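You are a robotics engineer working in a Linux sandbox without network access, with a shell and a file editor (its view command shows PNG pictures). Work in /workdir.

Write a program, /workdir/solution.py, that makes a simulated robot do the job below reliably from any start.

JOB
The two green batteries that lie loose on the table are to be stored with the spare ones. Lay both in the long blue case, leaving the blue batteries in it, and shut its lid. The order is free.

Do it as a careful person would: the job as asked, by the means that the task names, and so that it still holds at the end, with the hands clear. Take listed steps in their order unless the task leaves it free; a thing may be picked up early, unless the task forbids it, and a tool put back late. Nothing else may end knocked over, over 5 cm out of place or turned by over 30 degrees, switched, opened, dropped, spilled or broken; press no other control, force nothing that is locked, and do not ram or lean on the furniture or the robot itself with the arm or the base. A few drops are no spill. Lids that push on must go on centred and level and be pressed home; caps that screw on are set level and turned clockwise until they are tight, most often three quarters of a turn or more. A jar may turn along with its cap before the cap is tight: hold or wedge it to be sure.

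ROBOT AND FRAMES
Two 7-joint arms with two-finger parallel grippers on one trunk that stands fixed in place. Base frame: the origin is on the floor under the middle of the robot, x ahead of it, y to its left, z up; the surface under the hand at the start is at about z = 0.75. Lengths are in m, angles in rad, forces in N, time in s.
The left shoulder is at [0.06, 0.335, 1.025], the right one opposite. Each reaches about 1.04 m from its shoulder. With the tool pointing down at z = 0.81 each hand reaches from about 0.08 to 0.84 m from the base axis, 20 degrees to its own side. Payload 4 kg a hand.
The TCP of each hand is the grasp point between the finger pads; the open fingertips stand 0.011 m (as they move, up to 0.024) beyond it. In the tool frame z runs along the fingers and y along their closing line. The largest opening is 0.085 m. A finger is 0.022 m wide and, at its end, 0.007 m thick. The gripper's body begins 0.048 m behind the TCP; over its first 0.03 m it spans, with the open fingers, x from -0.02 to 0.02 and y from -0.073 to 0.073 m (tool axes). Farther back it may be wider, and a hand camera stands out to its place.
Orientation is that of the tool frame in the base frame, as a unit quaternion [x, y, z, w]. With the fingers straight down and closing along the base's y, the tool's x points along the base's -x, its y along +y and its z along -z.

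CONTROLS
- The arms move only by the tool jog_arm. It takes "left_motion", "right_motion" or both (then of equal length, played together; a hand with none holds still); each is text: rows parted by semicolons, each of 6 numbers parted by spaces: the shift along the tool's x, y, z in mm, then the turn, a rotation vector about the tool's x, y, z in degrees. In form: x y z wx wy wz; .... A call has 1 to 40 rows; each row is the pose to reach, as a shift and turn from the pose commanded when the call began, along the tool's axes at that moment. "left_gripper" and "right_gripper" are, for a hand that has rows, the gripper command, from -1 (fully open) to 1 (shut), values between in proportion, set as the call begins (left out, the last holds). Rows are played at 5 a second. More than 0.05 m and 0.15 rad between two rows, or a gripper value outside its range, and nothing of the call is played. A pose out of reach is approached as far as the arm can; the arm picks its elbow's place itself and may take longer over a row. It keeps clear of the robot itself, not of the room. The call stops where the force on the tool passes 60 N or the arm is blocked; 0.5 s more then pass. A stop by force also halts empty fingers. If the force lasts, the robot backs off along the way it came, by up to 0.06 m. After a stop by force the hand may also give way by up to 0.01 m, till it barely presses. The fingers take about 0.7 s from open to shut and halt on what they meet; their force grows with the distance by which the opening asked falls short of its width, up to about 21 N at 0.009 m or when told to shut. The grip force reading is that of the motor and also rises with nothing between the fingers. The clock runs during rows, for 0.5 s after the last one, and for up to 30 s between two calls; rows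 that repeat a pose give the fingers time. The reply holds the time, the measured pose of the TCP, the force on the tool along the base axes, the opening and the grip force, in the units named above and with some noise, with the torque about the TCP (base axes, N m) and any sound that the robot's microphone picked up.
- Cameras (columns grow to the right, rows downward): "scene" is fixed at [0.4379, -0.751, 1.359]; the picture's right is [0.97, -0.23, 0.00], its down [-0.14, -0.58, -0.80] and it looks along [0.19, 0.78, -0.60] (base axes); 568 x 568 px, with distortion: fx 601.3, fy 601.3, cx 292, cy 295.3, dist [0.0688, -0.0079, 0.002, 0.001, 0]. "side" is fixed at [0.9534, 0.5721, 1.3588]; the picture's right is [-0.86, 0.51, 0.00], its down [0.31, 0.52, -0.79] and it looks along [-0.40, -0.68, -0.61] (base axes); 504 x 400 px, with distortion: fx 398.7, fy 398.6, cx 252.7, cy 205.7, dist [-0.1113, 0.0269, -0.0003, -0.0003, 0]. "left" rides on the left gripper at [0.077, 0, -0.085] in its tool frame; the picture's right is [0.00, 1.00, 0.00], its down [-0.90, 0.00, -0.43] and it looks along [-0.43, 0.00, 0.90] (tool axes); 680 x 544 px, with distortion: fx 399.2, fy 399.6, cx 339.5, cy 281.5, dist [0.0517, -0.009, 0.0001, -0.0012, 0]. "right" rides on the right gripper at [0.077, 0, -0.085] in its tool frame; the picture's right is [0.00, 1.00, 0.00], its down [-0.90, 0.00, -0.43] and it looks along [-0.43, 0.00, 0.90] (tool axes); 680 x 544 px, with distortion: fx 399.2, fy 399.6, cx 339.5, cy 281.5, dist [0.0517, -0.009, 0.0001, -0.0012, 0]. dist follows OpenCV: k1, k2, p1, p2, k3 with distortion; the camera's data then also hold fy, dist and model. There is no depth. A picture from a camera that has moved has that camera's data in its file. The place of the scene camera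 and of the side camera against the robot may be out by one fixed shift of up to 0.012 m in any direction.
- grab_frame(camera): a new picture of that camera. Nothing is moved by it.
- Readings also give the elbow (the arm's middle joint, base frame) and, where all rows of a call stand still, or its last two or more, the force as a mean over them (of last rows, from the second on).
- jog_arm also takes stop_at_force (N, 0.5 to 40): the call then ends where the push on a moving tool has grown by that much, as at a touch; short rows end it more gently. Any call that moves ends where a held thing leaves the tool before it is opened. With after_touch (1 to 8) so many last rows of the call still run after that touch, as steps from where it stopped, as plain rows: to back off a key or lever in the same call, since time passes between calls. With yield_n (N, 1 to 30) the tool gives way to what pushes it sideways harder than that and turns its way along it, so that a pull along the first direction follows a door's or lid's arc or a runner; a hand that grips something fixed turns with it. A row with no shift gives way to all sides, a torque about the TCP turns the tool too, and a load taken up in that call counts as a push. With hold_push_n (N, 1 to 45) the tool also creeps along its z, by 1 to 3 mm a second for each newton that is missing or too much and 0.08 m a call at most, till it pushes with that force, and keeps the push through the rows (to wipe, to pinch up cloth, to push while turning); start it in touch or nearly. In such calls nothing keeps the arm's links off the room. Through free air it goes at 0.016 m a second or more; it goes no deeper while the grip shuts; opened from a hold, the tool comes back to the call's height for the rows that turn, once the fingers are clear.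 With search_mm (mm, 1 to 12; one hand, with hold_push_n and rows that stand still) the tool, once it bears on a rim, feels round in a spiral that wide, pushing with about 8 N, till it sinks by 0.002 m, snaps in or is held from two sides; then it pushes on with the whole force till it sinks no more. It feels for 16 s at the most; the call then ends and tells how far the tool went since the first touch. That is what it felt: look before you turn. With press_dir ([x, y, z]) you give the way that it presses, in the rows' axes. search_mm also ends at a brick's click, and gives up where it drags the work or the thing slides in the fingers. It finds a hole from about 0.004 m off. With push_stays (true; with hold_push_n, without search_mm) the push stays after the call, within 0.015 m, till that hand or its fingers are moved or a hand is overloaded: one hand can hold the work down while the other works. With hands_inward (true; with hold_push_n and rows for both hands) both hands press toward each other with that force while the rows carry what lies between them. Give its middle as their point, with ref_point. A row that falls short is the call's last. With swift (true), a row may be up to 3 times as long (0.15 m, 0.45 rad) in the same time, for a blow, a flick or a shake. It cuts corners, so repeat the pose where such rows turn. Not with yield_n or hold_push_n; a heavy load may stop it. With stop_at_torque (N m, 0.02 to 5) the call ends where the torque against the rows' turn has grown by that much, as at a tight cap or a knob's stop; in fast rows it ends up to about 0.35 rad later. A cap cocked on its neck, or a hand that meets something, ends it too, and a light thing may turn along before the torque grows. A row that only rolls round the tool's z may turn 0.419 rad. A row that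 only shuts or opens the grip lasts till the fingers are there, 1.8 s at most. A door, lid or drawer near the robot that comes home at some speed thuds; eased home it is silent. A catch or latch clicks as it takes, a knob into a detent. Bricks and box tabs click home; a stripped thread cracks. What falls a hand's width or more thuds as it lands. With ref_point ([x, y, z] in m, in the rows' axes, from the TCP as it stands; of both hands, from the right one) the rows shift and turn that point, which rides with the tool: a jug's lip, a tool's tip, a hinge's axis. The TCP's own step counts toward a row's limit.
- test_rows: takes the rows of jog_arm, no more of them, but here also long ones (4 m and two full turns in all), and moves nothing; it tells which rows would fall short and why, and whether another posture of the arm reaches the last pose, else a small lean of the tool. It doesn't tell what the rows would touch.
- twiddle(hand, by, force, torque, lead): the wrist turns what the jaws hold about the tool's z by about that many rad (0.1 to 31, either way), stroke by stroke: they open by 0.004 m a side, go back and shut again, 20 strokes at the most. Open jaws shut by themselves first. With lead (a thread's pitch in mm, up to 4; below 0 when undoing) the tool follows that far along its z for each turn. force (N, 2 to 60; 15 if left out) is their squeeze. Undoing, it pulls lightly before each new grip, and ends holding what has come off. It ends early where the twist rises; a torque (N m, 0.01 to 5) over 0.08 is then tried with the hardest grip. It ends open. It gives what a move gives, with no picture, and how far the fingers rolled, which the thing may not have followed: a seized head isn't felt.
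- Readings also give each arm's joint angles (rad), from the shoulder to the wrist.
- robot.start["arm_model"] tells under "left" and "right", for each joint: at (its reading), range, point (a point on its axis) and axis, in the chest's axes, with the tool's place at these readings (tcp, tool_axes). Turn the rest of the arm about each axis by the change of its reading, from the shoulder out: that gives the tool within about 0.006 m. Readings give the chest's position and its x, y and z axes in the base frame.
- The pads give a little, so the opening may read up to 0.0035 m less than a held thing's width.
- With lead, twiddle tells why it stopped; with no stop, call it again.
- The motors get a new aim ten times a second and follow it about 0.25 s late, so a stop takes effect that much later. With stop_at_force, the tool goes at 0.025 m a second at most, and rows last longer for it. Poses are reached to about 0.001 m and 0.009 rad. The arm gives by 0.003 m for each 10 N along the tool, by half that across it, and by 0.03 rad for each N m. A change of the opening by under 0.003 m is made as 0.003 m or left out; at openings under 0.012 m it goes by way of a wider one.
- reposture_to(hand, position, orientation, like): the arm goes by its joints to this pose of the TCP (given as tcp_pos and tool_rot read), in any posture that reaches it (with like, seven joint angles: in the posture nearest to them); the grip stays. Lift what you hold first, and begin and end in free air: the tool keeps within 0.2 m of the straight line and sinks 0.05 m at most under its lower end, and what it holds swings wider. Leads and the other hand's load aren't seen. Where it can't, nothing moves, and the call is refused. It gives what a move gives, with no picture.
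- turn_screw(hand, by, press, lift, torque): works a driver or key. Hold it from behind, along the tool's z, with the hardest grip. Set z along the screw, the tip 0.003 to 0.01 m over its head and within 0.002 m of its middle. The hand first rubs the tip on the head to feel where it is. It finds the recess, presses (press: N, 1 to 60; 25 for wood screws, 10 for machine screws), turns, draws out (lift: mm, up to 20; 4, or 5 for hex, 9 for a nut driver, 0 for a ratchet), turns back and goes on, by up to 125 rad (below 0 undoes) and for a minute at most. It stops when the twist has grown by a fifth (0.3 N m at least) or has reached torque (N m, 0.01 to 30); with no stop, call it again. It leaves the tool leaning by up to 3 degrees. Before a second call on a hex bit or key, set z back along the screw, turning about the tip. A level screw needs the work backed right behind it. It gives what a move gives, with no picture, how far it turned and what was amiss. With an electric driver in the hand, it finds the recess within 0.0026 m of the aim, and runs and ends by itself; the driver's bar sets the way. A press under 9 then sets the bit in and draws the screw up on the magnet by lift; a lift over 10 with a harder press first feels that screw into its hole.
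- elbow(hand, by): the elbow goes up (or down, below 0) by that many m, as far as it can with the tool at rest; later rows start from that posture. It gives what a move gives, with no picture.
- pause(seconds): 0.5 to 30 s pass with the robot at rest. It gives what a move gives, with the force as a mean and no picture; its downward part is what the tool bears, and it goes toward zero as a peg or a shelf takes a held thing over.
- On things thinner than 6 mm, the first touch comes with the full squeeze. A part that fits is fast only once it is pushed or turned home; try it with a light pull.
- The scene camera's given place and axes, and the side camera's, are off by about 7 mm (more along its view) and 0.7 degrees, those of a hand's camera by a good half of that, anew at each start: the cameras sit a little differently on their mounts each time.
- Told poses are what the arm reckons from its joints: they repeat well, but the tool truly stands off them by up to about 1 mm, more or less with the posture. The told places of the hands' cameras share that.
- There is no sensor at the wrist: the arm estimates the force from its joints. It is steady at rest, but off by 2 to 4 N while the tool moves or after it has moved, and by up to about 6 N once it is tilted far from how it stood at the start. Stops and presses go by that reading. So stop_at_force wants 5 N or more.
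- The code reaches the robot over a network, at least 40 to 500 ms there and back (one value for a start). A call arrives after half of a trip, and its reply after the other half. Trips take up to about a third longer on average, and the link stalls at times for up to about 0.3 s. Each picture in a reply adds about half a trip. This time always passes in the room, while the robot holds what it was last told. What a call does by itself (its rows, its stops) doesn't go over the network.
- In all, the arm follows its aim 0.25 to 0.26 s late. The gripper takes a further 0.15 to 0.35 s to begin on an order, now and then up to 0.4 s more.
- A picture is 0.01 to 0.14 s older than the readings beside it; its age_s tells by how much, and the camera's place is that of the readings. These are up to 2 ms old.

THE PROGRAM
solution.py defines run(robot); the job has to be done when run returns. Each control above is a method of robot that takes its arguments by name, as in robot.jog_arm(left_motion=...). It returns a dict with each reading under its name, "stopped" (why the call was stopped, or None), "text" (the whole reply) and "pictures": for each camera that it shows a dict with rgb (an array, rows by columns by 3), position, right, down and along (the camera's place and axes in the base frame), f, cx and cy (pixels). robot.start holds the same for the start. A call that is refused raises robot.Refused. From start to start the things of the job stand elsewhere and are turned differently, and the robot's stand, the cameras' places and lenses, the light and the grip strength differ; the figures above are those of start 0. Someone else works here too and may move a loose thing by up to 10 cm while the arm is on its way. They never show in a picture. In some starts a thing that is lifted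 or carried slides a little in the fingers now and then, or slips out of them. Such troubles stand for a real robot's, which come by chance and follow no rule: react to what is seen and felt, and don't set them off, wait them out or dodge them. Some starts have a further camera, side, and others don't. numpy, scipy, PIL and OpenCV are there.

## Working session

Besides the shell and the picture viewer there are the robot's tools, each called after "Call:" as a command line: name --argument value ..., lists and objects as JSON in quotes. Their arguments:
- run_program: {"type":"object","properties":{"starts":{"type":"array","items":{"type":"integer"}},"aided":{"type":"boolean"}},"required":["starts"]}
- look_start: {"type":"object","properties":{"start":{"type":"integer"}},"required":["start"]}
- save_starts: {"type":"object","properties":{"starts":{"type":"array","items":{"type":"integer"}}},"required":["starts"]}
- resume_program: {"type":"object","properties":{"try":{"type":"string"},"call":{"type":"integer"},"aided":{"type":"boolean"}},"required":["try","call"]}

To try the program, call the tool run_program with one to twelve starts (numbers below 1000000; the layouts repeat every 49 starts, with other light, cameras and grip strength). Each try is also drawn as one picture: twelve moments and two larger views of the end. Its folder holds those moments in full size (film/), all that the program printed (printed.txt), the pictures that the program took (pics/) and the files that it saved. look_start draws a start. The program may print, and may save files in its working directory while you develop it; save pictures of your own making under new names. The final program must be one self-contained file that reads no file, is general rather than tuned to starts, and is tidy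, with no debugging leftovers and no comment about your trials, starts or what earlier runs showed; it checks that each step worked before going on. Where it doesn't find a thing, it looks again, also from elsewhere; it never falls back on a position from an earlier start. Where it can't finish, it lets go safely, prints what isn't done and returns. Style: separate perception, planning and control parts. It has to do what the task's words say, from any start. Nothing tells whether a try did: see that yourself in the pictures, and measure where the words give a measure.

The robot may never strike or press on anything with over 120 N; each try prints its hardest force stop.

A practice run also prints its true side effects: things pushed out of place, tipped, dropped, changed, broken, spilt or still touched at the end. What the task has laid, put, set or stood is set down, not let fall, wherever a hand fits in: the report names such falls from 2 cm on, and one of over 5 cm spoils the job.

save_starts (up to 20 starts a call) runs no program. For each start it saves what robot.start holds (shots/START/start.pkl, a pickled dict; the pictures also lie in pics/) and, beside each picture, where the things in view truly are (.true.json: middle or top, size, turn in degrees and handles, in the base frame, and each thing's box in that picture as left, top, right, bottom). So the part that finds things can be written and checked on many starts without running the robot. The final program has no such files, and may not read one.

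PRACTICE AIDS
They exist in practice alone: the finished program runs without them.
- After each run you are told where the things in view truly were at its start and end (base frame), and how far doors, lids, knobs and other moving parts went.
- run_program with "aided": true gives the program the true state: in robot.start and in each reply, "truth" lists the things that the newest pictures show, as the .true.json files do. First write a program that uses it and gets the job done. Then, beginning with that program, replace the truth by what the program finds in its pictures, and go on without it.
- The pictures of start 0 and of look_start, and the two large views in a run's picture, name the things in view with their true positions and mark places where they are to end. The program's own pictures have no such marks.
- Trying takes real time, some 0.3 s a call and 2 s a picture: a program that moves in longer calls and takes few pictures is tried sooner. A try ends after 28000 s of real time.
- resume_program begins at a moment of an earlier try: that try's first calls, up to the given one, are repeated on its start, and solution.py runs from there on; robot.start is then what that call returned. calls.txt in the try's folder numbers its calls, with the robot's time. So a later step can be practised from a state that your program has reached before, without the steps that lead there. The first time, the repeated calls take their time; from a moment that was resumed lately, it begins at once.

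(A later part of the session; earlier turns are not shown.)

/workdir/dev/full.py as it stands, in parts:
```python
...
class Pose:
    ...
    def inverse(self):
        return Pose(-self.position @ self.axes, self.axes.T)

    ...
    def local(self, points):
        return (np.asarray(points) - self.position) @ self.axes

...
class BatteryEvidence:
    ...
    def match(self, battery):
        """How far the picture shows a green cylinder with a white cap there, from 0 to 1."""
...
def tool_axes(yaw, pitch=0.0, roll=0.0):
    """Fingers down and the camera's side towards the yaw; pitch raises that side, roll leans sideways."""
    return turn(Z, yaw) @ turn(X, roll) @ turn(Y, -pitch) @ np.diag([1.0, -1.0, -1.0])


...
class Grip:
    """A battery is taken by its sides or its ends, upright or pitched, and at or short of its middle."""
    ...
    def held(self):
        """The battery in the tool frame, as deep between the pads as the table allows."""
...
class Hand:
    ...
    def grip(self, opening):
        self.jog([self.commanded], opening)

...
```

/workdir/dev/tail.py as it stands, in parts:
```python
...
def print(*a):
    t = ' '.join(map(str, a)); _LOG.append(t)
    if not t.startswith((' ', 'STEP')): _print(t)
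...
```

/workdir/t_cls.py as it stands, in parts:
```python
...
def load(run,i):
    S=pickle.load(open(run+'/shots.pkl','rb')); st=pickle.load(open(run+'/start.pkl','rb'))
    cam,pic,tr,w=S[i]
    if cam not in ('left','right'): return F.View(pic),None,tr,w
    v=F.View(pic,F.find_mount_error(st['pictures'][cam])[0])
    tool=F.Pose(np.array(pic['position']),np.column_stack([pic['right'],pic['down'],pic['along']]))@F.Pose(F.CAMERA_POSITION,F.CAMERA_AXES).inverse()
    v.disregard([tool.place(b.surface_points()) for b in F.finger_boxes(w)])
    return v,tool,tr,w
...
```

Call:
run_program --starts '[1048,1050,1060,1065,1071,1072,1073,1074,1049,1051,1052,1053]' --aided true

```text
start 1048: the program ran to its end; ended at 185 s after 91 calls; force stops 0; side effects: none; picture: runs/010_start1048/film.png
truly, at the start (base frame, m): remote battery middle [0.673, -0.212, 0.757], turned 96.0 degrees; blue case top [0.782, -0.084, 0.754], turned 78.0 degrees; remote battery middle [0.545, 0.418, 0.757], turned 42.0 degrees; blue case lid middle [0.747, -0.076, 0.809], turned to 79.9 degrees (shut 0.0, open 95.0); notebook middle [0.78, -0.43, 0.756], turned -6.0 degrees; new battery middle [0.757, -0.138, 0.761], turned -98.0 degrees; new battery middle [0.772, -0.148, 0.761], turned 77.0 degrees; new battery middle [0.788, -0.153, 0.761], turned 80.0 degrees; blue case middle [0.782, -0.084, 0.76], turned 78.0 degrees
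truly, at the end (base frame, m): remote battery middle [0.781, -0.075, 0.761], turned -15.0 degrees; blue case top [0.782, -0.084, 0.754], turned 78.0 degrees; remote battery middle [0.787, -0.057, 0.761], turned -9.0 degrees; blue case lid middle [0.783, -0.084, 0.775], turned to -0.0 degrees (shut 0.0, open 95.0)
truly, parts that move: blue case lid turns from 0 (shut) to 95 (open) degrees: 79.9 at the start, -0 to 91.3 on the way, -0 at the end; tester cradle spring slides from 0 (shut) to 6 (open) mm: -0 at the start, -0 to -0 on the way, -0 at the end; test button slides from 0 (shut) to 3 (open) mm: -0 at the start, -0 to -0 on the way, -0 at the end; pink case lid turns from 0 (shut) to 95 (open) degrees: -0 at the start, -0 to -0 on the way, -0 at the end
Done.

start 1050: the program ran to its end; ended at 200 s after 114 calls; force stops 0; side effects: none; picture: runs/010_start1050/film.png
truly, at the start (base frame, m): remote battery middle [0.683, -0.228, 0.757], turned 13.0 degrees; blue case top [0.751, 0.109, 0.754], turned 90.0 degrees; remote battery middle [0.585, 0.209, 0.757], turned -3.0 degrees; blue case lid middle [0.715, 0.109, 0.809], turned to 79.9 degrees (shut 0.0, open 95.0); blue case middle [0.751, 0.109, 0.76], turned 90.0 degrees; new battery middle [0.738, 0.051, 0.761], turned -86.0 degrees; new battery middle [0.755, 0.045, 0.761], turned 89.0 degrees; new battery middle [0.771, 0.043, 0.761], turned 92.0 degrees
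truly, at the end (base frame, m): remote battery middle [0.75, 0.119, 0.761], turned 0.0 degrees; blue case top [0.752, 0.109, 0.754], turned 90.0 degrees; remote battery middle [0.751, 0.159, 0.761], turned -180.0 degrees; blue case lid middle [0.752, 0.109, 0.775], turned to -0.0 degrees (shut 0.0, open 95.0)
truly, parts that move: blue case lid turns from 0 (shut) to 95 (open) degrees: 79.9 at the start, -0 to 91.6 on the way, -0 at the end; pink case lid turns from 0 (shut) to 95 (open) degrees: -0 at the start, -0 to -0 on the way, -0 at the end; reverse button slides from 0 (shut) to 2 (open) mm: -0 at the start, -0 to -0 on the way, -0 at the end; tester cradle spring slides from 0 (shut) to 6 (open) mm: -0 at the start, -0 to -0 on the way, -0 at the end; test button slides from 0 (shut) to 3 (open) mm: -0 at the start, -0 to -0 on the way, -0 at the end
Done.

start 1060: the program ran to its end; ended at 1231 s after 754 calls; force stops 0; side effects: none; picture: runs/010_start1060/film.png
truly, at the start (base frame, m): remote battery middle [0.658, 0.016, 0.757], turned -77.0 degrees; blue case top [0.824, 0.078, 0.754], turned 35.0 degrees; remote battery middle [0.598, 0.123, 0.757], turned -48.0 degrees; blue case lid middle [0.803, 0.107, 0.809], turned to 79.9 degrees (shut 0.0, open 95.0)
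truly, at the end (base frame, m): remote battery middle [0.828, 0.084, 0.761], turned 124.0 degrees; blue case top [0.824, 0.078, 0.754], turned 35.0 degrees; remote battery middle [0.842, 0.09, 0.761], turned 124.0 degrees; blue case lid middle [0.799, 0.113, 0.808], turned to 90.6 degrees (shut 0.0, open 95.0)
truly, parts that move: blue case lid turns from 0 (shut) to 95 (open) degrees: 79.9 at the start, 79.9 to 90.6 on the way, 90.6 at the end; pink case lid turns from 0 (shut) to 95 (open) degrees: -0 at the start, -0 to -0 on the way, -0 at the end; tester cradle spring slides from 0 (shut) to 6 (open) mm: -0 at the start, -0 to -0 on the way, -0 at the end; test button slides from 0 (shut) to 3 (open) mm: -0 at the start, -0 to -0 on the way, -0 at the end; tester needle turns from -50 (shut) to 50 (open) degrees: -50 at the start, -50 to -50 on the way, -50 at the end; reverse button slides from 0 (shut) to 2 (open) mm: -0 at the start, -0 to -0 on the way, -0 at the end; forward button slides from 0 (shut) to 2 (open) mm: -0 at the start, -0 to -0 on the way, -0 at the end
Not done.

start 1065: the program ran to its end; ended at 207 s after 119 calls; force stops 0; side effects: none; picture: runs/010_start1065/film.png
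truly, at the start (base frame, m): remote battery middle [0.858, -0.227, 0.757], turned -106.0 degrees; blue case top [0.771, 0.081, 0.754], turned 89.0 degrees; remote battery middle [0.573, 0.234, 0.757], turned -15.0 degrees; blue case lid middle [0.735, 0.082, 0.809], turned to 79.9 degrees (shut 0.0, open 95.0); yellow duster middle [0.673, -0.792, 0.751], its own corners [[0.563, -0.699, 0.751], [0.578, -0.896, 0.752], [0.776, -0.881, 0.752], [0.761, -0.685, 0.752]], 100% lying open; blue case middle [0.771, 0.081, 0.76], turned 89.0 degrees; new battery middle [0.757, 0.023, 0.761], turned -87.0 degrees
truly, at the end (base frame, m): remote battery middle [0.769, 0.092, 0.761], turned 1.0 degrees; blue case top [0.772, 0.081, 0.754], turned 89.0 degrees; remote battery middle [0.774, 0.137, 0.761], turned 0.0 degrees; blue case lid middle [0.772, 0.081, 0.775], turned to -0.0 degrees (shut 0.0, open 95.0)
truly, parts that move: blue case lid turns from 0 (shut) to 95 (open) degrees: 79.9 at the start, -0 to 92.9 on the way, -0 at the end; pink case lid turns from 0 (shut) to 95 (open) degrees: -0 at the start, -0 to -0 on the way, -0 at the end; tester cradle spring slides from 0 (shut) to 6 (open) mm: -0 at the start, -0 to -0 on the way, -0 at the end; test button slides from 0 (shut) to 3 (open) mm: -0 at the start, -0 to -0 on the way, -0 at the end
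Done.

start 1071: the program ran to its end; ended at 213 s after 103 calls; force stops 0; side effects: none; picture: runs/010_start1071/film.png
truly, at the start (base frame, m): remote battery middle [0.705, -0.319, 0.757], turned 155.0 degrees; blue case top [0.792, 0.078, 0.754], turned 133.0 degrees; remote battery middle [0.623, -0.017, 0.757], turned -151.0 degrees; blue case lid middle [0.765, 0.054, 0.809], turned to 79.9 degrees (shut 0.0, open 95.0); blue case middle [0.792, 0.078, 0.76], turned 133.0 degrees; new battery middle [0.822, 0.027, 0.761], turned -43.0 degrees; new battery middle [0.838, 0.034, 0.761], turned 132.0 degrees; new battery middle [0.851, 0.043, 0.761], turned 135.0 degrees
truly, at the end (base frame, m): remote battery middle [0.786, 0.088, 0.761], turned -124.0 degrees; blue case top [0.792, 0.078, 0.754], turned 133.0 degrees; remote battery middle [0.755, 0.122, 0.761], turned 42.0 degrees; blue case lid middle [0.793, 0.079, 0.775], turned to -0.0 degrees (shut 0.0, open 95.0)
truly, parts that move: blue case lid turns from 0 (shut) to 95 (open) degrees: 79.9 at the start, -0 to 79.9 on the way, -0 at the end; pink case lid turns from 0 (shut) to 95 (open) degrees: -0 at the start, -0 to -0 on the way, -0 at the end; tester cradle spring slides from 0 (shut) to 6 (open) mm: -0 at the start, -0 to -0 on the way, -0 at the end; test button slides from 0 (shut) to 3 (open) mm: -0 at the start, -0 to -0 on the way, -0 at the end
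Done.

start 1072: the program ran to its end; ended at 245 s after 101 calls; force stops 0; side effects: remote cell was dropped, not set down; picture: runs/010_start1072/film.png
truly, at the start (base frame, m): remote battery middle [0.913, 0.009, 0.757], turned -129.0 degrees; blue case top [0.652, 0.253, 0.754], turned 174.0 degrees; remote battery middle [0.683, 0.139, 0.757], turned -55.0 degrees; blue case lid middle [0.648, 0.217, 0.809], turned to 79.9 degrees (shut 0.0, open 95.0); blue case middle [0.652, 0.253, 0.76], turned 174.0 degrees; new battery middle [0.72, 0.266, 0.761], turned 176.0 degrees; remote control middle [0.862, 0.54, 0.763], turned -86.0 degrees; new battery middle [0.716, 0.25, 0.761], turned 173.0 degrees; plastic pot plant middle [0.864, 0.634, 0.823], turned -90.0 degrees; new battery middle [0.708, 0.234, 0.761], turned -2.0 degrees; reverse button middle [0.897, 0.533, 0.777], slid to -0.0 (shut 0.0, open 0.002); forward button middle [0.896, 0.55, 0.777], slid to -0.0 (shut 0.0, open 0.002)
truly, at the end (base frame, m): remote battery middle [0.636, 0.252, 0.761], turned 98.0 degrees; blue case top [0.652, 0.254, 0.754], turned 174.0 degrees; remote battery middle [0.586, 0.252, 0.761], turned -116.0 degrees; blue case lid middle [0.652, 0.254, 0.775], turned to -0.0 degrees (shut 0.0, open 95.0)
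truly, parts that move: blue case lid turns from 0 (shut) to 95 (open) degrees: 79.9 at the start, -0 to 80 on the way, -0 at the end; reverse button slides from 0 (shut) to 2 (open) mm: -0 at the start, -0 to -0 on the way, -0 at the end; forward button slides from 0 (shut) to 2 (open) mm: -0 at the start, -0 to -0 on the way, -0 at the end; pink case lid turns from 0 (shut) to 95 (open) degrees: -0 at the start, -0 to -0 on the way, -0 at the end; tester cradle spring slides from 0 (shut) to 6 (open) mm: -0 at the start, -0 to -0 on the way, -0 at the end
Trying again: the left hand was stopped on its way.
Trying again: the battery has slipped out of the fingers.
Done.

start 1073: the program ran to its end; ended at 171 s after 77 calls; force stops 0; side effects: none; picture: runs/010_start1073/film.png
truly, at the start (base frame, m): remote battery middle [0.583, -0.233, 0.757], turned -145.0 degrees; blue case top [0.43, 0.161, 0.754], turned -142.0 degrees; remote battery middle [0.767, 0.225, 0.757], turned 110.0 degrees; blue case lid middle [0.452, 0.133, 0.809], turned to 79.9 degrees (shut 0.0, open 95.0); remote control middle [0.612, 0.49, 0.763], turned -86.0 degrees; reverse button middle [0.647, 0.484, 0.777], slid to -0.0 (shut 0.0, open 0.002); new battery middle [0.469, 0.218, 0.761], turned -140.0 degrees; forward button middle [0.646, 0.5, 0.777], slid to -0.0 (shut 0.0, open 0.002); blue case middle [0.43, 0.161, 0.76], turned -142.0 degrees; new battery middle [0.478, 0.204, 0.761], turned -143.0 degrees; new battery middle [0.484, 0.187, 0.761], turned 42.0 degrees; plastic pot plant middle [0.614, 0.584, 0.823], turned -90.0 degrees; plush bee middle [0.717, 0.367, 0.778]
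truly, at the end (base frame, m): remote battery middle [0.386, 0.125, 0.761], turned -52.0 degrees; blue case top [0.43, 0.161, 0.754], turned -142.0 degrees; remote battery middle [0.424, 0.154, 0.761], turned 128.0 degrees; blue case lid middle [0.43, 0.162, 0.775], turned to -0.0 degrees (shut 0.0, open 95.0); new battery middle [0.47, 0.218, 0.761], turned -140.0 degrees; plastic pot plant middle [0.614, 0.584, 0.823], turned -90.0 degrees; remote control middle [0.612, 0.49, 0.763], turned -86.0 degrees; new battery middle [0.478, 0.204, 0.761], turned -143.0 degrees; reverse button middle [0.647, 0.484, 0.777], slid to -0.0 (shut 0.0, open 0.002); forward button middle [0.646, 0.5, 0.777], slid to -0.0 (shut 0.0, open 0.002); new battery middle [0.484, 0.187, 0.761], turned 42.0 degrees; blue case middle [0.43, 0.161, 0.76], turned -142.0 degrees; notebook middle [0.63, -0.58, 0.756], turned -6.0 degrees
truly, parts that move: blue case lid turns from 0 (shut) to 95 (open) degrees: 79.9 at the start, -0 to 79.9 on the way, -0 at the end; reverse button slides from 0 (shut) to 2 (open) mm: -0 at the start, -0 to -0 on the way, -0 at the end; forward button slides from 0 (shut) to 2 (open) mm: -0 at the start, -0 to -0 on the way, -0 at the end; tester cradle spring slides from 0 (shut) to 6 (open) mm: -0 at the start, -0 to -0 on the way, -0 at the end; test button slides from 0 (shut) to 3 (open) mm: -0 at the start, -0 to -0 on the way, -0 at the end; pink case lid turns from 0 (shut) to 95 (open) degrees: -0 at the start, -0 to -0 on the way, -0 at the end; clear case lid turns from 0 (shut) to 95 (open) degrees: -0 at the start, -0 to -0 on the way, -0 at the end
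Done.

start 1074: the program ran to its end; ended at 441 s after 252 calls; force stops 0; side effects: none; picture: runs/010_start1074/film.png
truly, at the start (base frame, m): remote battery middle [0.678, -0.07, 0.757], turned 0.0 degrees; blue case top [0.874, -0.04, 0.754], turned 117.0 degrees; remote battery middle [0.744, 0.304, 0.757], turned 158.0 degrees; blue case lid middle [0.842, -0.056, 0.809], turned to 79.9 degrees (shut 0.0, open 95.0)
truly, at the end (base frame, m): remote battery middle [0.861, -0.018, 0.761], turned 32.0 degrees; blue case top [0.874, -0.04, 0.754], turned 117.0 degrees; remote battery middle [0.744, 0.304, 0.757], turned 158.0 degrees; blue case lid middle [0.84, -0.057, 0.809], turned to 83.3 degrees (shut 0.0, open 95.0)
truly, parts that move: blue case lid turns from 0 (shut) to 95 (open) degrees: 79.9 at the start, 79.9 to 83.3 on the way, 83.3 at the end; pink case lid turns from 0 (shut) to 95 (open) degrees: -0 at the start, -0 to -0 on the way, -0 at the end; tester cradle spring slides from 0 (shut) to 6 (open) mm: -0 at the start, -0 to -0 on the way, -0 at the end; test button slides from 0 (shut) to 3 (open) mm: -0 at the start, -0 to -0 on the way, -0 at the end
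Not done.

start 1049: the program ran to its end; ended at 215 s after 102 calls; force stops 0; side effects: none; picture: runs/010_start1049/film.png
truly, at the start (base frame, m): remote battery middle [0.738, -0.37, 0.757], turned 84.0 degrees; blue case top [0.823, 0.013, 0.754], turned -27.0 degrees; remote battery middle [0.874, 0.129, 0.757], turned -179.0 degrees; blue case lid middle [0.839, 0.045, 0.809], turned to 79.9 degrees (shut 0.0, open 95.0); new battery middle [0.764, 0.038, 0.761], turned -28.0 degrees; new battery middle [0.755, 0.025, 0.761], turned -25.0 degrees; new battery middle [0.777, 0.051, 0.761], turned 157.0 degrees
truly, at the end (base frame, m): remote battery middle [0.863, -0.007, 0.761], turned 33.0 degrees; blue case top [0.823, 0.013, 0.754], turned -27.0 degrees; remote battery middle [0.825, 0.012, 0.761], turned -117.0 degrees; blue case lid middle [0.823, 0.012, 0.775], turned to -0.0 degrees (shut 0.0, open 95.0)
truly, parts that move: blue case lid turns from 0 (shut) to 95 (open) degrees: 79.9 at the start, -0 to 79.9 on the way, -0 at the end; pink case lid turns from 0 (shut) to 95 (open) degrees: -0 at the start, -0 to -0 on the way, -0 at the end; test button slides from 0 (shut) to 3 (open) mm: -0 at the start, -0 to -0 on the way, -0 at the end
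Done.

start 1051: the program ran to its end; ended at 157 s after 77 calls; force stops 0; side effects: none; picture: runs/010_start1051/film.png
truly, at the start (base frame, m): remote battery middle [0.653, -0.164, 0.757], turned -45.0 degrees; blue case top [0.782, 0.04, 0.754], turned -32.0 degrees; remote battery middle [0.714, 0.358, 0.757], turned -27.0 degrees; blue case lid middle [0.801, 0.071, 0.809], turned to 79.9 degrees (shut 0.0, open 95.0); new battery middle [0.715, 0.057, 0.761], turned -30.0 degrees; new battery middle [0.725, 0.07, 0.761], turned -33.0 degrees; new battery middle [0.739, 0.081, 0.761], turned 152.0 degrees; blue case middle [0.782, 0.04, 0.76], turned -32.0 degrees
truly, at the end (base frame, m): remote battery middle [0.788, 0.035, 0.761], turned 58.0 degrees; blue case top [0.783, 0.039, 0.754], turned -32.0 degrees; remote battery middle [0.831, 0.008, 0.761], turned 29.0 degrees; blue case lid middle [0.782, 0.039, 0.775], turned to -0.0 degrees (shut 0.0, open 95.0)
truly, parts that move: blue case lid turns from 0 (shut) to 95 (open) degrees: 79.9 at the start, -0 to 79.9 on the way, -0 at the end; pink case lid turns from 0 (shut) to 95 (open) degrees: -0 at the start, -0 to -0 on the way, -0 at the end; reverse button slides from 0 (shut) to 2 (open) mm: -0 at the start, -0 to -0 on the way, -0 at the end
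Done.

start 1052: the program ran to its end; ended at 217 s after 105 calls; force stops 0; side effects: none; picture: runs/010_start1052/film.png
truly, at the start (base frame, m): remote battery middle [0.685, -0.133, 0.757], turned -154.0 degrees; blue case top [0.776, 0.056, 0.754], turned 20.0 degrees; remote battery middle [0.719, 0.337, 0.757], turned 178.0 degrees; blue case lid middle [0.764, 0.09, 0.809], turned to 79.9 degrees (shut 0.0, open 95.0); new battery middle [0.717, 0.048, 0.761], turned -156.0 degrees; new battery middle [0.717, 0.03, 0.761], turned 19.0 degrees; plush bee middle [0.867, 0.517, 0.778]; new battery middle [0.721, 0.014, 0.761], turned 22.0 degrees; blue case middle [0.776, 0.056, 0.76], turned 20.0 degrees; remote control middle [0.762, 0.64, 0.763], turned -86.0 degrees
truly, at the end (base frame, m): remote battery middle [0.841, 0.077, 0.761], turned -99.0 degrees; blue case top [0.776, 0.056, 0.754], turned 20.0 degrees; remote battery middle [0.782, 0.058, 0.761], turned 64.0 degrees; blue case lid middle [0.777, 0.055, 0.775], turned to -0.0 degrees (shut 0.0, open 95.0)
truly, parts that move: blue case lid turns from 0 (shut) to 95 (open) degrees: 79.9 at the start, -0 to 79.9 on the way, -0 at the end; pink case lid turns from 0 (shut) to 95 (open) degrees: -0 at the start, -0 to -0 on the way, -0 at the end
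Done.

start 1053: the program ran to its end; ended at 146 s after 77 calls; force stops 0; side effects: none; picture: runs/010_start1053/film.png
truly, at the start (base frame, m): remote battery middle [0.748, -0.211, 0.757], turned 71.0 degrees; blue case top [0.66, 0.106, 0.754], turned 38.0 degrees; remote battery middle [0.855, 0.149, 0.757], turned 151.0 degrees; blue case lid middle [0.638, 0.134, 0.809], turned to 79.9 degrees (shut 0.0, open 95.0); new battery middle [0.607, 0.08, 0.761], turned -138.0 degrees; blue case middle [0.66, 0.106, 0.76], turned 38.0 degrees; new battery middle [0.621, 0.049, 0.761], turned 40.0 degrees; new battery middle [0.612, 0.063, 0.761], turned 37.0 degrees
truly, at the end (base frame, m): remote battery middle [0.717, 0.148, 0.761], turned 130.0 degrees; blue case top [0.661, 0.105, 0.754], turned 38.0 degrees; remote battery middle [0.667, 0.111, 0.761], turned -66.0 degrees; blue case lid middle [0.661, 0.105, 0.775], turned to -0.0 degrees (shut 0.0, open 95.0)
truly, parts that move: blue case lid turns from 0 (shut) to 95 (open) degrees: 79.9 at the start, -0 to 79.9 on the way, -0 at the end; pink case lid turns from 0 (shut) to 95 (open) degrees: -0 at the start, -0 to -0 on the way, -0 at the end
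Done.
```

```bash
cd /workdir && grep -n -B32 -A22 "slipped" runs/010_start1072/log.txt | cut -c1-210
```

```text
13- find_batteries: ['[0.6828 0.1393 0.757 ] y-56 m1.00'] (0.0s)
14-STEP stored 0 loose ['[0.6828 0.1393 0.757 ] y-56', '[0.9038 0.0042 0.757 ] y-132'] inspected True carrier None
15- plan_transfer: pitch 10 ends False over 0.0 limit 4.1 left cost 0.2 goal [0.6808 0.1422 0.7772] tilt 10 reach 0.611 (1.1s)
16- home_in left cost 0.2 goal [0.6808 0.1422 0.7772] tilt 10 reach 0.611
17-  #6 t18.6 jog_ l [0.6464, 0.2592, 0.9504] F[1.5, 1.2, -0.3] w0.0852 q[0.2, 0.8, 0.1, 0.9, 0.1, 1.5, -2.3]  
18-  #7 t28.5 repo l [0.6717, 0.1561, 0.9499] F[-0.3, 1.1, 2.3] w0.0852 q[0.2, 0.8, -0.1, 1.0, -0.0, 1.2, 0.8]  
19-  #8 t29.9 jog_ l [0.6713, 0.1558, 0.8996] F[0.9, 0.2, 2.0] w0.0341 q[0.2, 0.8, -0.1, 1.1, -0.0, 1.1, 0.8]  
20-  #9 shot 1 left remote[0.913, 0.009, 0.757]y-129.0 remote[0.683, 0.139, 0.757]y-55.0 blue c[0.648, 0.217, 0.809]y79.9 blue c[0.652, 0.253, 0.76]y174.0
21- find_batteries: ['[0.684 0.138 0.757] y-55 m1.00'] (0.0s)
22-  #10 t31.7 jog_ l [0.6732, 0.1548, 0.8996] F[0.6, 1.0, 0.9] w0.0341 q[0.2, 0.8, -0.1, 1.1, -0.0, 1.1, 0.7]  
23-  #11 t33.6 jog_ l [0.6826, 0.1406, 0.8051] F[-0.7, 1.1, 0.8] w0.0341 q[0.2, 0.9, -0.1, 1.2, -0.0, 0.9, 0.7]  
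24-  #12 shot 2 left remote[0.913, 0.009, 0.757]y-129.0 remote[0.683, 0.139, 0.757]y-55.0 blue c[0.648, 0.217, 0.809]y79.9 blue c[0.652, 0.253, 0.76]y174.0
25- find_batteries: ['[0.6837 0.1377 0.757 ] y-56 m1.00'] (0.0s)
26-  #13 t37.5 jog_ l [0.6819, 0.1404, 0.7775] F[0.9, 2.2, 0.9] w0.0341 q[0.2, 1.0, -0.1, 1.2, -0.0, 0.8, 0.8]  
27-  #14 t39.1 jog_ l [0.6817, 0.1405, 0.7773] F[0.8, 2.3, 0.9] w0.0139 q[0.2, 1.0, -0.1, 1.2, -0.0, 0.8, 0.8]  
28-  #15 t40.5 jog_ l [0.6815, 0.1405, 0.8051] F[-0.1, 1.3, 0.5] w0.0139 q[0.2, 0.9, -0.1, 1.2, -0.0, 0.9, 0.7]  
29-  #16 t42.9 jog_ l [0.6724, 0.1543, 0.9003] F[0.3, 0.8, -0.1] w0.0139 q[0.2, 0.8, -0.1, 1.1, -0.0, 1.1, 0.7]  
30-STEP stored 0 loose ['[0.9038 0.0042 0.757 ] y-132'] inspected True carrier left
31-  #17 shot 3 left remote[0.913, 0.009, 0.757]y-129.0 remote[0.674, 0.152, 0.877]y-56.0 blue c[0.648, 0.217, 0.809]y79.9 blue c[0.652, 0.253, 0.76]y174.0
32- find_held: [ 0.2  0.  22. ] [0.98 0.   0.22] m1.00 world [0.6746 0.151  0.8786] y-56 (0.0s)
33- home_in left cost 1.0 goal [0.5927 0.2638 0.783 ] tilt 13 reach 0.543
34-  #18 t45.2 jog_ l [0.6725, 0.1545, 0.9492] F[0.1, 0.8, 1.4] w0.0139 q[0.2, 0.8, -0.1, 1.0, -0.0, 1.2, 0.7]  
35-  #19 t49.3 repo l [0.5948, 0.2838, 0.9504] F[-0.3, 1.6, 1.0] w0.0139 q[-0.1, 0.6, -0.1, 1.3, -0.2, 1.2, 1.8]  
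36-  #20 t50.6 jog_ l [0.5947, 0.2834, 0.8994] F[-0.8, 1.0, 0.9] w0.0137 q[-0.1, 0.7, -0.1, 1.4, -0.2, 1.1, 1.8]  
37-  #21 shot 4 left remote[0.913, 0.009, 0.757]y-129.0 remote[0.594, 0.28, 0.874]y-96.0 blue c[0.648, 0.217, 0.809]y79.9 blue c[0.652, 0.253, 0.76]y174.0
38- find_held: [ 1.2  0.  22. ] [0.98 0.   0.22] m1.00 world [0.594  0.2774 0.8782] y-96 (0.0s)
39- note_case 0.6520 0.2524 y174.2 lid 79.4 m0.98
40-  #22 t52.5 jog_ l [0.5948, 0.2834, 0.8998] F[-1.1, 1.2, 0.4] w0.0137 q[-0.1, 0.7, -0.1, 1.4, -0.2, 1.1, 1.8]  
41-  #23 t54.1 jog_ l [0.594, 0.2714, 0.8423] F[-0.6, 0.1, 0.9] w0.0 q[-0.1, 0.8, -0.1, 1.4, -0.2, 1.0, 1.8] stopped in row 4 (left hand): the held thing left the tool; the commanded pose is now the measured on
42-Trying again: the left hand was stopped on its way.
43-STEP stored 0 loose ['[0.9038 0.0042 0.757 ] y-132'] inspected True carrier left
44-  #24 t55.8 jog_ l [0.5946, 0.2842, 0.9002] F[1.1, 0.5, -0.3] w0.0 q[-0.1, 0.7, -0.1, 1.4, -0.2, 1.1, 1.8]  
45:Trying again: the battery has slipped out of the fingers.
46-STEP stored 0 loose [] inspected False carrier None
47-  #25 t57.1 jog_ l [0.5949, 0.2842, 0.9499] F[1.1, 1.6, -0.4] w0.0 q[-0.1, 0.6, -0.1, 1.3, -0.2, 1.2, 1.8]  
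48-  #26 t69.8 repo l [0.6479, 0.2587, 0.9501] F[-0.8, -0.2, 0.6] w0.0 q[0.2, 0.8, 0.0, 0.9, 0.1, 1.5, -2.3]  
49-  #27 t71.7 jog_ l [0.6482, 0.2589, 0.9001] F[-0.9, 1.8, 0.5] w0.0852 q[0.2, 0.9, 0.1, 1.0, 0.1, 1.4, -2.3]  
50-  #28 shot 5 left remote[0.913, 0.009, 0.757]y-129.0 remote[0.586, 0.252, 0.761]y-116.0 blue c[0.648, 0.218, 0.809]y80.0 blue c[0.652, 0.254, 0.76]y174.0
51- note_case 0.6513 0.2534 y173.5 lid 79.7 m0.99
52- find_batteries: ['[0.5849 0.2523 0.761 ] y-116 m1.00'] (0.0s)
53-STEP stored 1 loose [] inspected True carrier None
54-  #29 t73.8 jog_ l [0.6485, 0.2586, 0.9499] F[-0.1, 0.7, -0.7] w0.0852 q[0.2, 0.8, 0.1, 0.9, 0.1, 1.5, -2.3]  
55-  #30 t82.8 repo l [0.3198, 0.46, 1.0549] F[-0.7, 0.7, 1.3] w0.0852 q[-0.4, -0.0, 0.0, 1.9, 0.0, 1.3, 0.5]  
56-  #31 t83.9 jog_ l [0.3199, 0.4601, 1.0548] F[-0.4, 0.7, 1.5] w0.0852 q[-0.4, -0.0, 0.0, 1.9, 0.0, 1.3, 0.5]  
57-  #32 shot 6 scene remote[0.913, 0.009, 0.757]y-129.0 remote[0.586, 0.252, 0.761]y-116.0 blue c[0.648, 0.218, 0.809]y80.0
58-  #33 shot 7 side remote[0.913, 0.009, 0.757]y-129.0 remote[0.586, 0.252, 0.761]y-116.0 blue c[0.648, 0.218, 0.809]y80.0
59- find_batteries: ['[0.9193 0.0079 0.757 ] y-127 m1.00', '[0.5877 0.2542 0.761 ] y-114 m0.69'] (0.1s)
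60- find_batteries: ['[0.9041 0.0057 0.757 ] y-126 m1.00', '[0.5734 0.2539 0.761 ] y-121 m1.00'] (0.1s)
61-STEP stored 1 loose ['[0.9041 0.0057 0.757 ] y-126'] inspected True carrier None
62- plan_transfer: pitch 54 ends False over 0.0 limit 0.0 right cost 1.8 goal [ 0.8973 -0.0036  0.7745] tilt 54 reach 0.704 (2.7s)
63- home_in right cost 1.8 goal [ 0.8973 -0.0036  0.7745] tilt 54 reach 0.704
64-  #34 t92.6 repo r [0.8506, -0.0671, 0.9499] F[1.0, -4.0, -0.9] w0.0852 q[0.1, 1.0, 0.0, 1.0, -1.1, 0.8, 1.5]  
65-  #35 t94.4 jog_ r [0.8506, -0.0676, 0.8996] F[0.7, -2.2, -1.1] w0.0341 q[0.1, 1.1, 0.0, 1.0, -1.2, 0.7, 1.6]  
66-  #36 shot 8 right remote[0.913, 0.009, 0.757]y-129.0 remote[0.586, 0.252, 0.761]y-116.0 blue c[0.648, 0.218, 0.809]y80.0 blue c[0.652, 0.254, 0.76]y174.0
67- find_batteries: ['[0.9119 0.0114 0.757 ] y-127 m1.00'] (0.1s)
```

```bash
cd /workdir && grep -E "STEP|plan_|note_case|shot" runs/010_start1074/log.txt | sed -n 1,62p | cut -c1-190
```

```text
STEP stored 0 loose ['[0.7426 0.3027 0.757 ] y157', '[ 0.6726 -0.0715  0.757 ] y-1'] inspected False carrier None
  #5 shot 0 left remote[0.678, -0.07, 0.757]y0.0 remote[0.744, 0.304, 0.757]y158.0 blue c[0.842, -0.056, 0.809]y79.9 blue c[0.874, -0.04, 0.76]y117.0
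 note_case 0.8741 -0.0420 y116.7 lid 79.4 m0.99
STEP stored 0 loose ['[0.7426 0.3027 0.757 ] y157', '[ 0.6726 -0.0715  0.757 ] y-1'] inspected True carrier None
 plan_transfer: None (1.6s)
 plan_push: left cost 1.6 goal [0.8933 0.0061 0.8309] tilt 43 reach 0.690 (0.0s)
  #7 shot 1 left remote[0.678, -0.07, 0.757]y0.0 remote[0.744, 0.304, 0.757]y158.0 blue c[0.842, -0.056, 0.809]y79.9 blue c[0.874, -0.04, 0.76]y117.0
 note_case 0.8746 -0.0412 y116.7 lid 79.4 m0.99
  #10 shot 2 left remote[0.678, -0.07, 0.757]y0.0 remote[0.744, 0.304, 0.757]y158.0 blue c[0.842, -0.056, 0.809]y79.9 blue c[0.874, -0.04, 0.76]y117.0
 note_case 0.8741 -0.0407 y116.7 lid 79.4 m0.99
STEP stored 0 loose ['[0.7426 0.3027 0.757 ] y157', '[ 0.6726 -0.0715  0.757 ] y-1'] inspected False carrier None
  #17 shot 3 left remote[0.678, -0.07, 0.757]y0.0 remote[0.744, 0.304, 0.757]y158.0 blue c[0.84, -0.057, 0.809]y82.7 blue c[0.874, -0.04, 0.76]y117.0
 note_case 0.8781 -0.0395 y116.6 lid 85.8 m0.95
STEP stored 0 loose ['[ 0.6797 -0.0708  0.757 ] y2', '[0.7426 0.3027 0.757 ] y157'] inspected True carrier None
 plan_transfer: None (1.8s)
 plan_push: left cost 1.3 goal [0.9048 0.0147 0.8361] tilt 52 reach 0.666 (0.0s)
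  #19 shot 4 left remote[0.678, -0.07, 0.757]y0.0 remote[0.744, 0.304, 0.757]y158.0 blue c[0.84, -0.057, 0.809]y82.7 blue c[0.874, -0.04, 0.76]y117.0
 note_case 0.8771 -0.0377 y116.7 lid 85.8 m0.96
  #22 shot 5 left remote[0.678, -0.07, 0.757]y0.0 remote[0.744, 0.304, 0.757]y158.0 blue c[0.84, -0.057, 0.809]y82.7 blue c[0.874, -0.04, 0.76]y117.0
 note_case 0.8776 -0.0392 y115.4 lid 85.8 m0.97
STEP stored 0 loose ['[ 0.6797 -0.0708  0.757 ] y2', '[0.7426 0.3027 0.757 ] y157'] inspected False carrier None
  #29 shot 6 left remote[0.678, -0.07, 0.757]y0.0 remote[0.744, 0.304, 0.757]y158.0 blue c[0.84, -0.057, 0.809]y82.7 blue c[0.874, -0.04, 0.76]y117.0
 note_case 0.8796 -0.0382 y116.9 lid 87.0 m0.93
STEP stored 0 loose ['[ 0.6797 -0.0708  0.757 ] y2', '[0.7426 0.3027 0.757 ] y157'] inspected True carrier None
 plan_transfer: None (1.9s)
 plan_push: left cost 1.2 goal [8.805e-01 7.000e-04 8.424e-01] tilt 43 reach 0.680 (0.1s)
  #31 shot 7 left remote[0.678, -0.07, 0.757]y0.0 remote[0.744, 0.304, 0.757]y158.0 blue c[0.84, -0.057, 0.809]y82.7 blue c[0.874, -0.04, 0.76]y117.0
 note_case 0.8776 -0.0362 y116.9 lid 87.0 m0.93
  #34 shot 8 left remote[0.678, -0.07, 0.757]y0.0 remote[0.744, 0.304, 0.757]y158.0 blue c[0.84, -0.057, 0.809]y82.7 blue c[0.874, -0.04, 0.76]y117.0
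 note_case 0.8776 -0.0352 y116.9 lid 87.0 m0.93
STEP stored 0 loose ['[ 0.6797 -0.0708  0.757 ] y2', '[0.7426 0.3027 0.757 ] y157'] inspected False carrier None
  #41 shot 9 left remote[0.678, -0.07, 0.757]y0.0 remote[0.744, 0.304, 0.757]y158.0 blue c[0.84, -0.057, 0.809]y82.7 blue c[0.874, -0.04, 0.76]y117.0
 note_case 0.8804 -0.0377 y116.9 lid 88.1 m0.92
STEP stored 0 loose ['[ 0.6797 -0.0708  0.757 ] y2', '[0.7426 0.3027 0.757 ] y157'] inspected True carrier None
 plan_transfer: pitch 20 ends False over 0.0 limit 7.1 left cost 0.2 goal [ 0.6748 -0.0709  0.778 ] tilt 20 reach 0.651 (6.7s)
  #45 shot 10 left remote[0.678, -0.07, 0.757]y0.0 remote[0.744, 0.304, 0.757]y158.0 blue c[0.84, -0.057, 0.809]y82.7 blue c[0.874, -0.04, 0.76]y117.0
  #48 shot 11 left remote[0.678, -0.07, 0.757]y0.0 remote[0.744, 0.304, 0.757]y158.0 blue c[0.84, -0.057, 0.809]y82.7 blue c[0.874, -0.04, 0.76]y117.0
STEP stored 0 loose ['[0.7426 0.3027 0.757 ] y157'] inspected True carrier left
  #53 shot 12 left remote[0.645, -0.07, 0.88]y-1.0 remote[0.744, 0.304, 0.757]y158.0 blue c[0.84, -0.057, 0.809]y82.7 blue c[0.874, -0.04, 0.76]y117.0
  #57 shot 13 left remote[0.854, 0.058, 0.882]y28.0 remote[0.744, 0.304, 0.757]y158.0 blue c[0.84, -0.057, 0.809]y82.7 blue c[0.874, -0.04, 0.76]y117.0
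 note_case 0.8744 -0.0417 y117.6 lid 88.1 m0.94
STEP stored 0 loose ['[0.7426 0.3027 0.757 ] y157'] inspected True carrier left
  #58 shot 14 left remote[0.854, 0.058, 0.882]y28.0 remote[0.744, 0.304, 0.757]y158.0 blue c[0.84, -0.057, 0.809]y82.7 blue c[0.874, -0.04, 0.76]y117.0
  #60 shot 15 left remote[0.846, 0.053, 0.882]y28.0 remote[0.744, 0.304, 0.757]y158.0 blue c[0.84, -0.057, 0.809]y82.7 blue c[0.874, -0.04, 0.76]y117.0
 note_case 0.8746 -0.0420 y117.6 lid 88.1 m0.94
  #63 shot 16 left remote[0.848, 0.006, 0.796]y28.0 remote[0.744, 0.304, 0.757]y158.0 blue c[0.84, -0.057, 0.809]y82.7 blue c[0.874, -0.04, 0.76]y117.0
 note_case 0.8741 -0.0417 y117.3 lid 88.1 m0.96
STEP stored 0 loose ['[0.7426 0.3027 0.757 ] y157'] inspected False carrier None
  #71 shot 17 left remote[0.861, -0.018, 0.761]y32.0 remote[0.744, 0.304, 0.757]y158.0 blue c[0.84, -0.057, 0.809]y83.3 blue c[0.874, -0.04, 0.76]y117.0
 note_case 0.8751 -0.0405 y116.9 lid 83.5 m0.99
STEP stored 1 loose ['[0.7426 0.3027 0.757 ] y157'] inspected True carrier None
 plan_transfer: None (1.9s)
 plan_push: left cost 1.3 goal [0.9079 0.0171 0.8317] tilt 52 reach 0.668 (0.1s)
  #73 shot 18 left remote[0.861, -0.018, 0.761]y32.0 remote[0.744, 0.304, 0.757]y158.0 blue c[0.84, -0.057, 0.809]y83.3 blue c[0.874, -0.04, 0.76]y117.0
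 note_case 0.8746 -0.0397 y116.6 lid 83.5 m0.99
  #76 shot 19 left remote[0.861, -0.018, 0.761]y32.0 remote[0.744, 0.304, 0.757]y158.0 blue c[0.84, -0.057, 0.809]y83.3 blue c[0.874, -0.04, 0.76]y117.0
 note_case 0.8741 -0.0402 y116.6 lid 83.5 m0.99
STEP stored 1 loose ['[0.7426 0.3027 0.757 ] y157'] inspected False carrier None
  #83 shot 20 left remote[0.861, -0.018, 0.761]y32.0 remote[0.744, 0.304, 0.757]y158.0 blue c[0.84, -0.057, 0.809]y83.3 blue c[0.874, -0.04, 0.76]y117.0
 note_case 0.8751 -0.0405 y116.7 lid 83.8 m0.99
STEP stored 1 loose ['[0.7426 0.3027 0.757 ] y157'] inspected True carrier None
 plan_transfer: None (2.0s)
```

```bash
cd /workdir && cat > ana3.py <<'EOF'
import pickle,sys,glob,re,numpy as np
sys.path.insert(0,'dev')
import full as F
from ana_common import *
for run in sorted(sum([glob.glob(a) for a in sys.argv[1:]],[])):
    S=pickle.load(open(run+'/shots.pkl','rb')); L=parse(run)
    out=[]; cur=None; grip=None; t=0; t0=0
    for l in L:
        m=re.match(r' plan_transfer: pitch (-?\d+) ends (\w+) over ([\d.]+)',l)
        if m: grip=F.Grip(float(m.group(1))*F.DEG,m.group(2)=='True',float(m.group(3)))
        m=re.match(r'\s+#\d+ t([\d.]+) .* w([\d.]+) ',l)
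        if m:
            t=float(m.group(1)); w=float(m.group(2))
            if cur is None and grip and abs(w-grip.width)<0.0012: cur=[]; t0=t; out.append((grip,cur))
            elif cur is not None and abs(w-grip.width)>0.003: cur.append(f'end {t-t0:.0f}s'); cur=None
        m=re.match(r'\s+#\d+ shot (\d+) ',l)
        if m and cur is not None:
            cam,pic,tr,w=S[int(m.group(1))]
            tool=toolof(pic); B=[np.array(x['centre']) for x in tr if x['name']=='remote battery']
            h=min((tool.local(b) for b in B),key=np.linalg.norm); d=(h-grip.held().centre)*1000; ax=F.tool_axes(0,grip.pitch)
            cur.append((t-t0,d@ax[0],-d@ax[2]))
    for g,c in out:
        big=max([abs(x[2]) for x in c if not isinstance(x,str)]+[0])
        if big>1.9 or '-a' in sys.argv: print(run[5:],f'p{g.pitch/F.DEG:.0f} e{int(g.by_ends)} o{g.overhang}',' | '.join(x if isinstance(x,str) else f'{x[0]:.0f}s along {x[1]:.1f} down {x[2]:.1f}' for x in c))
EOF
cat > ana_common.py <<'EOF'
import os,sys,numpy as np
sys.path.insert(0,'dev')
import full as F
def parse(run):
    f=run+'/log.txt' if os.path.exists(run+'/log.txt') else run+'/printed.txt'
    return open(f).read().split('\n')
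def toolof(pic):
    return F.Pose(np.array(pic['position']),np.column_stack([pic['right'],pic['down'],pic['along']]))@F.Pose(F.CAMERA_POSITION,F.CAMERA_AXES).inverse()
EOF
python ana3.py 'runs/008*' 'runs/009*' 'runs/010*'; python ana3.py 'runs/008*' 'runs/009*' 'runs/010*' -a | wc -l;  python ana3.py 'runs/008*' 'runs/009*' 'runs/010*' -a | grep -E "e1|o0.013" | head -20
```

```text
008_start3 p-10 e0 o0.0 3s along -0.8 down 1.2 | 14s along -1.2 down 2.0 | 16s along -1.9 down 1.0 | end 20s
008_start4 p30 e0 o0.0 4s along -1.4 down 1.7 | 12s along -1.7 down 3.5 | 15s along -1.3 down 3.2 | end 20s
008_start5 p20 e0 o0.0 0s along -15.7 down 118.1 | end 1s
009_start15 p30 e0 o0.013 3s along 2.2 down 1.9 | 12s along 1.0 down 2.7 | 16s along 0.9 down 2.5 | end 21s
009_start16 p30 e0 o0.0 4s along -2.1 down 1.1 | 16s along -0.3 down 3.0 | 20s along -0.2 down 5.0 | end 25s
009_start16 p20 e0 o0.0 3s along 1.0 down 0.4 | 13s along 2.4 down 2.5 | 16s along 1.9 down 4.0 | end 22s
009_start17 p39 e0 o0.0 4s along 0.6 down -0.4 | 20s along 0.6 down 1.8 | 24s along 0.6 down 2.2 | end 30s
009_start8 p47 e0 o0.0 4s along -0.2 down -0.2 | 9s along -1.1 down 2.2 | 12s along -1.5 down 2.1 | end 17s
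010_start1060 p-10 e0 o0.0 3s along -1.6 down 0.8 | 16s along -0.8 down 2.2 | 20s along -1.2 down 1.6 | end 26s
010_start1065 p36 e1 o0.0 3s along -0.6 down 0.0 | 10s along 1.0 down 2.3 | 13s along 0.8 down 2.0 | end 17s
010_start1072 p10 e0 o0.0 4s along -0.8 down 3.1 | 12s along -1.5 down 6.2 | end 15s
71
008_start3 p50 e1 o0.0 4s along -1.2 down 0.2 | 10s along -0.0 down -0.5 | 13s along -0.4 down -0.0 | end 18s
009_start10 p0 e0 o0.013 4s along 0.2 down 0.8 | 16s along -0.3 down 0.3 | 20s along -0.6 down 0.5 | end 25s
009_start11 p15 e0 o0.013 3s along 1.8 down -0.2 | 16s along 0.6 down 0.5 | 19s along 1.1 down -0.2 | end 23s
009_start13 p36 e1 o0.0 3s along 1.0 down 0.5 | 8s along 0.9 down 0.5 | 11s along 1.4 down 0.6 | end 15s
009_start13 p36 e1 o0.0 3s along 0.1 down 0.5 | 10s along 0.5 down 0.1 | 13s along 0.1 down 0.2 | end 18s
009_start15 p30 e0 o0.013 3s along 2.2 down 1.9 | 12s along 1.0 down 2.7 | 16s along 0.9 down 2.5 | end 21s
009_start8 p0 e1 o0.0 3s along 1.3 down 0.0 | 8s along 1.1 down -0.6 | 11s along 1.0 down -0.2 | end 16s
009_start9 p15 e0 o0.013 4s along -0.5 down 0.2 | 16s along -0.1 down 1.9 | 19s along 0.3 down 1.7 | end 24s
010_start1052 p45 e0 o0.013 4s along 0.0 down -0.1 | 15s along 0.7 down -0.4 | 18s along -0.4 down -0.3 | end 22s
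010_start1065 p36 e1 o0.0 3s along -0.6 down 0.0 | 10s along 1.0 down 2.3 | 13s along 0.8 down 2.0 | end 17s
010_start1071 p15 e0 o0.013 3s along 0.0 down -0.3 | 14s along -0.2 down -0.1 | 17s along -0.9 down 0.4 | end 22s
```

```bash
cd /workdir && python ana.py 'runs/010*' | cut -c1-150 | awk '!(/case err/ && c++>14)' | awk '!(/REFUSED/)' | head -60
```

```text
runs/010_start1051
   #5 shot 0 case err [ 2.87  2.58  0.5  -2.2   0.97]
   #36 shot 6 case err [ 2.87  1.63  0.7  -1.    0.99]
   #65 shot 13 case err [ 2.87  1.63  0.7  -1.    0.99]
runs/010_start1052
   #17 shot 3 held err [ 0.8 -0.4 -0.3  0.   0.3]
runs/010_start1053
   #24 shot 5 held err [ 1.2  0.2 -0.8  3.   0.1]
runs/010_start1060
   #42 shot 8 held err [-0.2 -0.5 -1.6 24.   0. ]
   #73 shot 14 held err [-1.8  0.  -0.1  3.   0.4]
   #83 shot 15 battery err [-0.6 -3.6 12.   1. ]
   #88 shot 17 battery err [13.  -9.4 26.   1. ]
   #91 shot 18 battery err [-1.9 -4.5 20.   1. ]
   #96 shot 19 battery err [-18.4  -0.8 120.    1. ]
   #99 shot 20 battery err [ 1.  -3.9 21.   0.9]
   #102 shot 21 battery err [ -2.    7.6 -22.    1. ]
   #112 shot 23 battery err [-23.7  -2.2 -83.    0.8]
   #130 shot 28 battery err [12.8 -9.6 25.   1. ]
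   #133 shot 29 battery err [-2.1 -5.  25.   1. ]
   #138 shot 30 battery err [-19.   -0.6 123.    1. ]
   #141 shot 31 battery err [-0.4 -5.3 19.   1. ]
   #144 shot 32 battery err [ -0.2   7.  -11.    1. ]
   #154 shot 34 battery err [-28.8  -1.2  96.    0.8]
   #172 shot 39 battery err [12.9 -9.4 26.   1. ]
   #175 shot 40 battery err [-1.8 -2.9 27.   1. ]
   #180 shot 41 battery err [-20.2  -1.7 129.    1. ]
   #183 shot 42 battery err [ 0.2 -4.9 22.   1. ]
   #186 shot 43 battery err [ -1.4   4.1 -18.    1. ]
   #196 shot 45 battery err [-24.8  -2.  -95.    0.9]
   #214 shot 50 battery err [12.5 -9.2 20.   1. ]
   #217 shot 51 battery err [-2.5 -1.4 26.   1. ]
   #222 shot 52 battery err [-19.8  -0.7 124.    1. ]
   #225 shot 53 battery err [ 0.5 -5.7 20.   1. ]
   #228 shot 54 battery err [ -2.1   8.  -19.    1. ]
   #238 shot 56 battery err [-24.1  -2.9 -92.    0.8]
   #251 shot 59 battery err [-0.3 -4.2 12.   1. ]
   #256 shot 61 battery err [11.4 -8.4 21.   1. ]
   #259 shot 62 battery err [-2.3 -3.3 24.   1. ]
   #264 shot 63 battery err [-19.8  -0.7 119.    1. ]
   #267 shot 64 battery err [-1.4 -5.2 15.   1. ]
   #270 shot 65 battery err [ -1.    4.6 -17.    1. ]
   #280 shot 67 battery err [-25.6  -2.  -95.    0.9]
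   #293 shot 70 battery err [-0.4 -3.1 11.   1. ]
   #298 shot 72 battery err [10.4 -8.7 19.   1. ]
   #301 shot 73 battery err [-2.1 -4.  18.   1. ]
   #306 shot 74 battery err [-19.8  -1.3 129.    1. ]
   #309 shot 75 battery err [-0.1 -4.2 21.   1. ]
   #312 shot 76 battery err [ -2.2   7.4 -27.    1. ]
   #322 shot 78 battery err [-23.9  -2.1 -86.    0.8]
   #335 shot 81 battery err [ 0.  -4.5 13.   1. ]
   #340 shot 83 battery err [13.  -9.4 23.   1. ]
   #343 shot 84 battery err [-2.2 -3.  27.   1. ]
   #348 shot 85 battery err [-19.   -0.6 121.    1. ]
   #351 shot 86 battery err [-0.1 -4.3 21.   1. ]
   #354 shot 87 battery err [ -0.9   6.2 -18.    1. ]
   #364 shot 89 battery err [-24.5  -1.2 -84.    0.8]
   #377 shot 92 battery err [-0.9 -2.9  9.   1. ]
   #382 shot 94 battery err [13.  -9.1 26.   1. ]
   #385 shot 95 battery err [-2.3 -3.4 19.   1. ]
```

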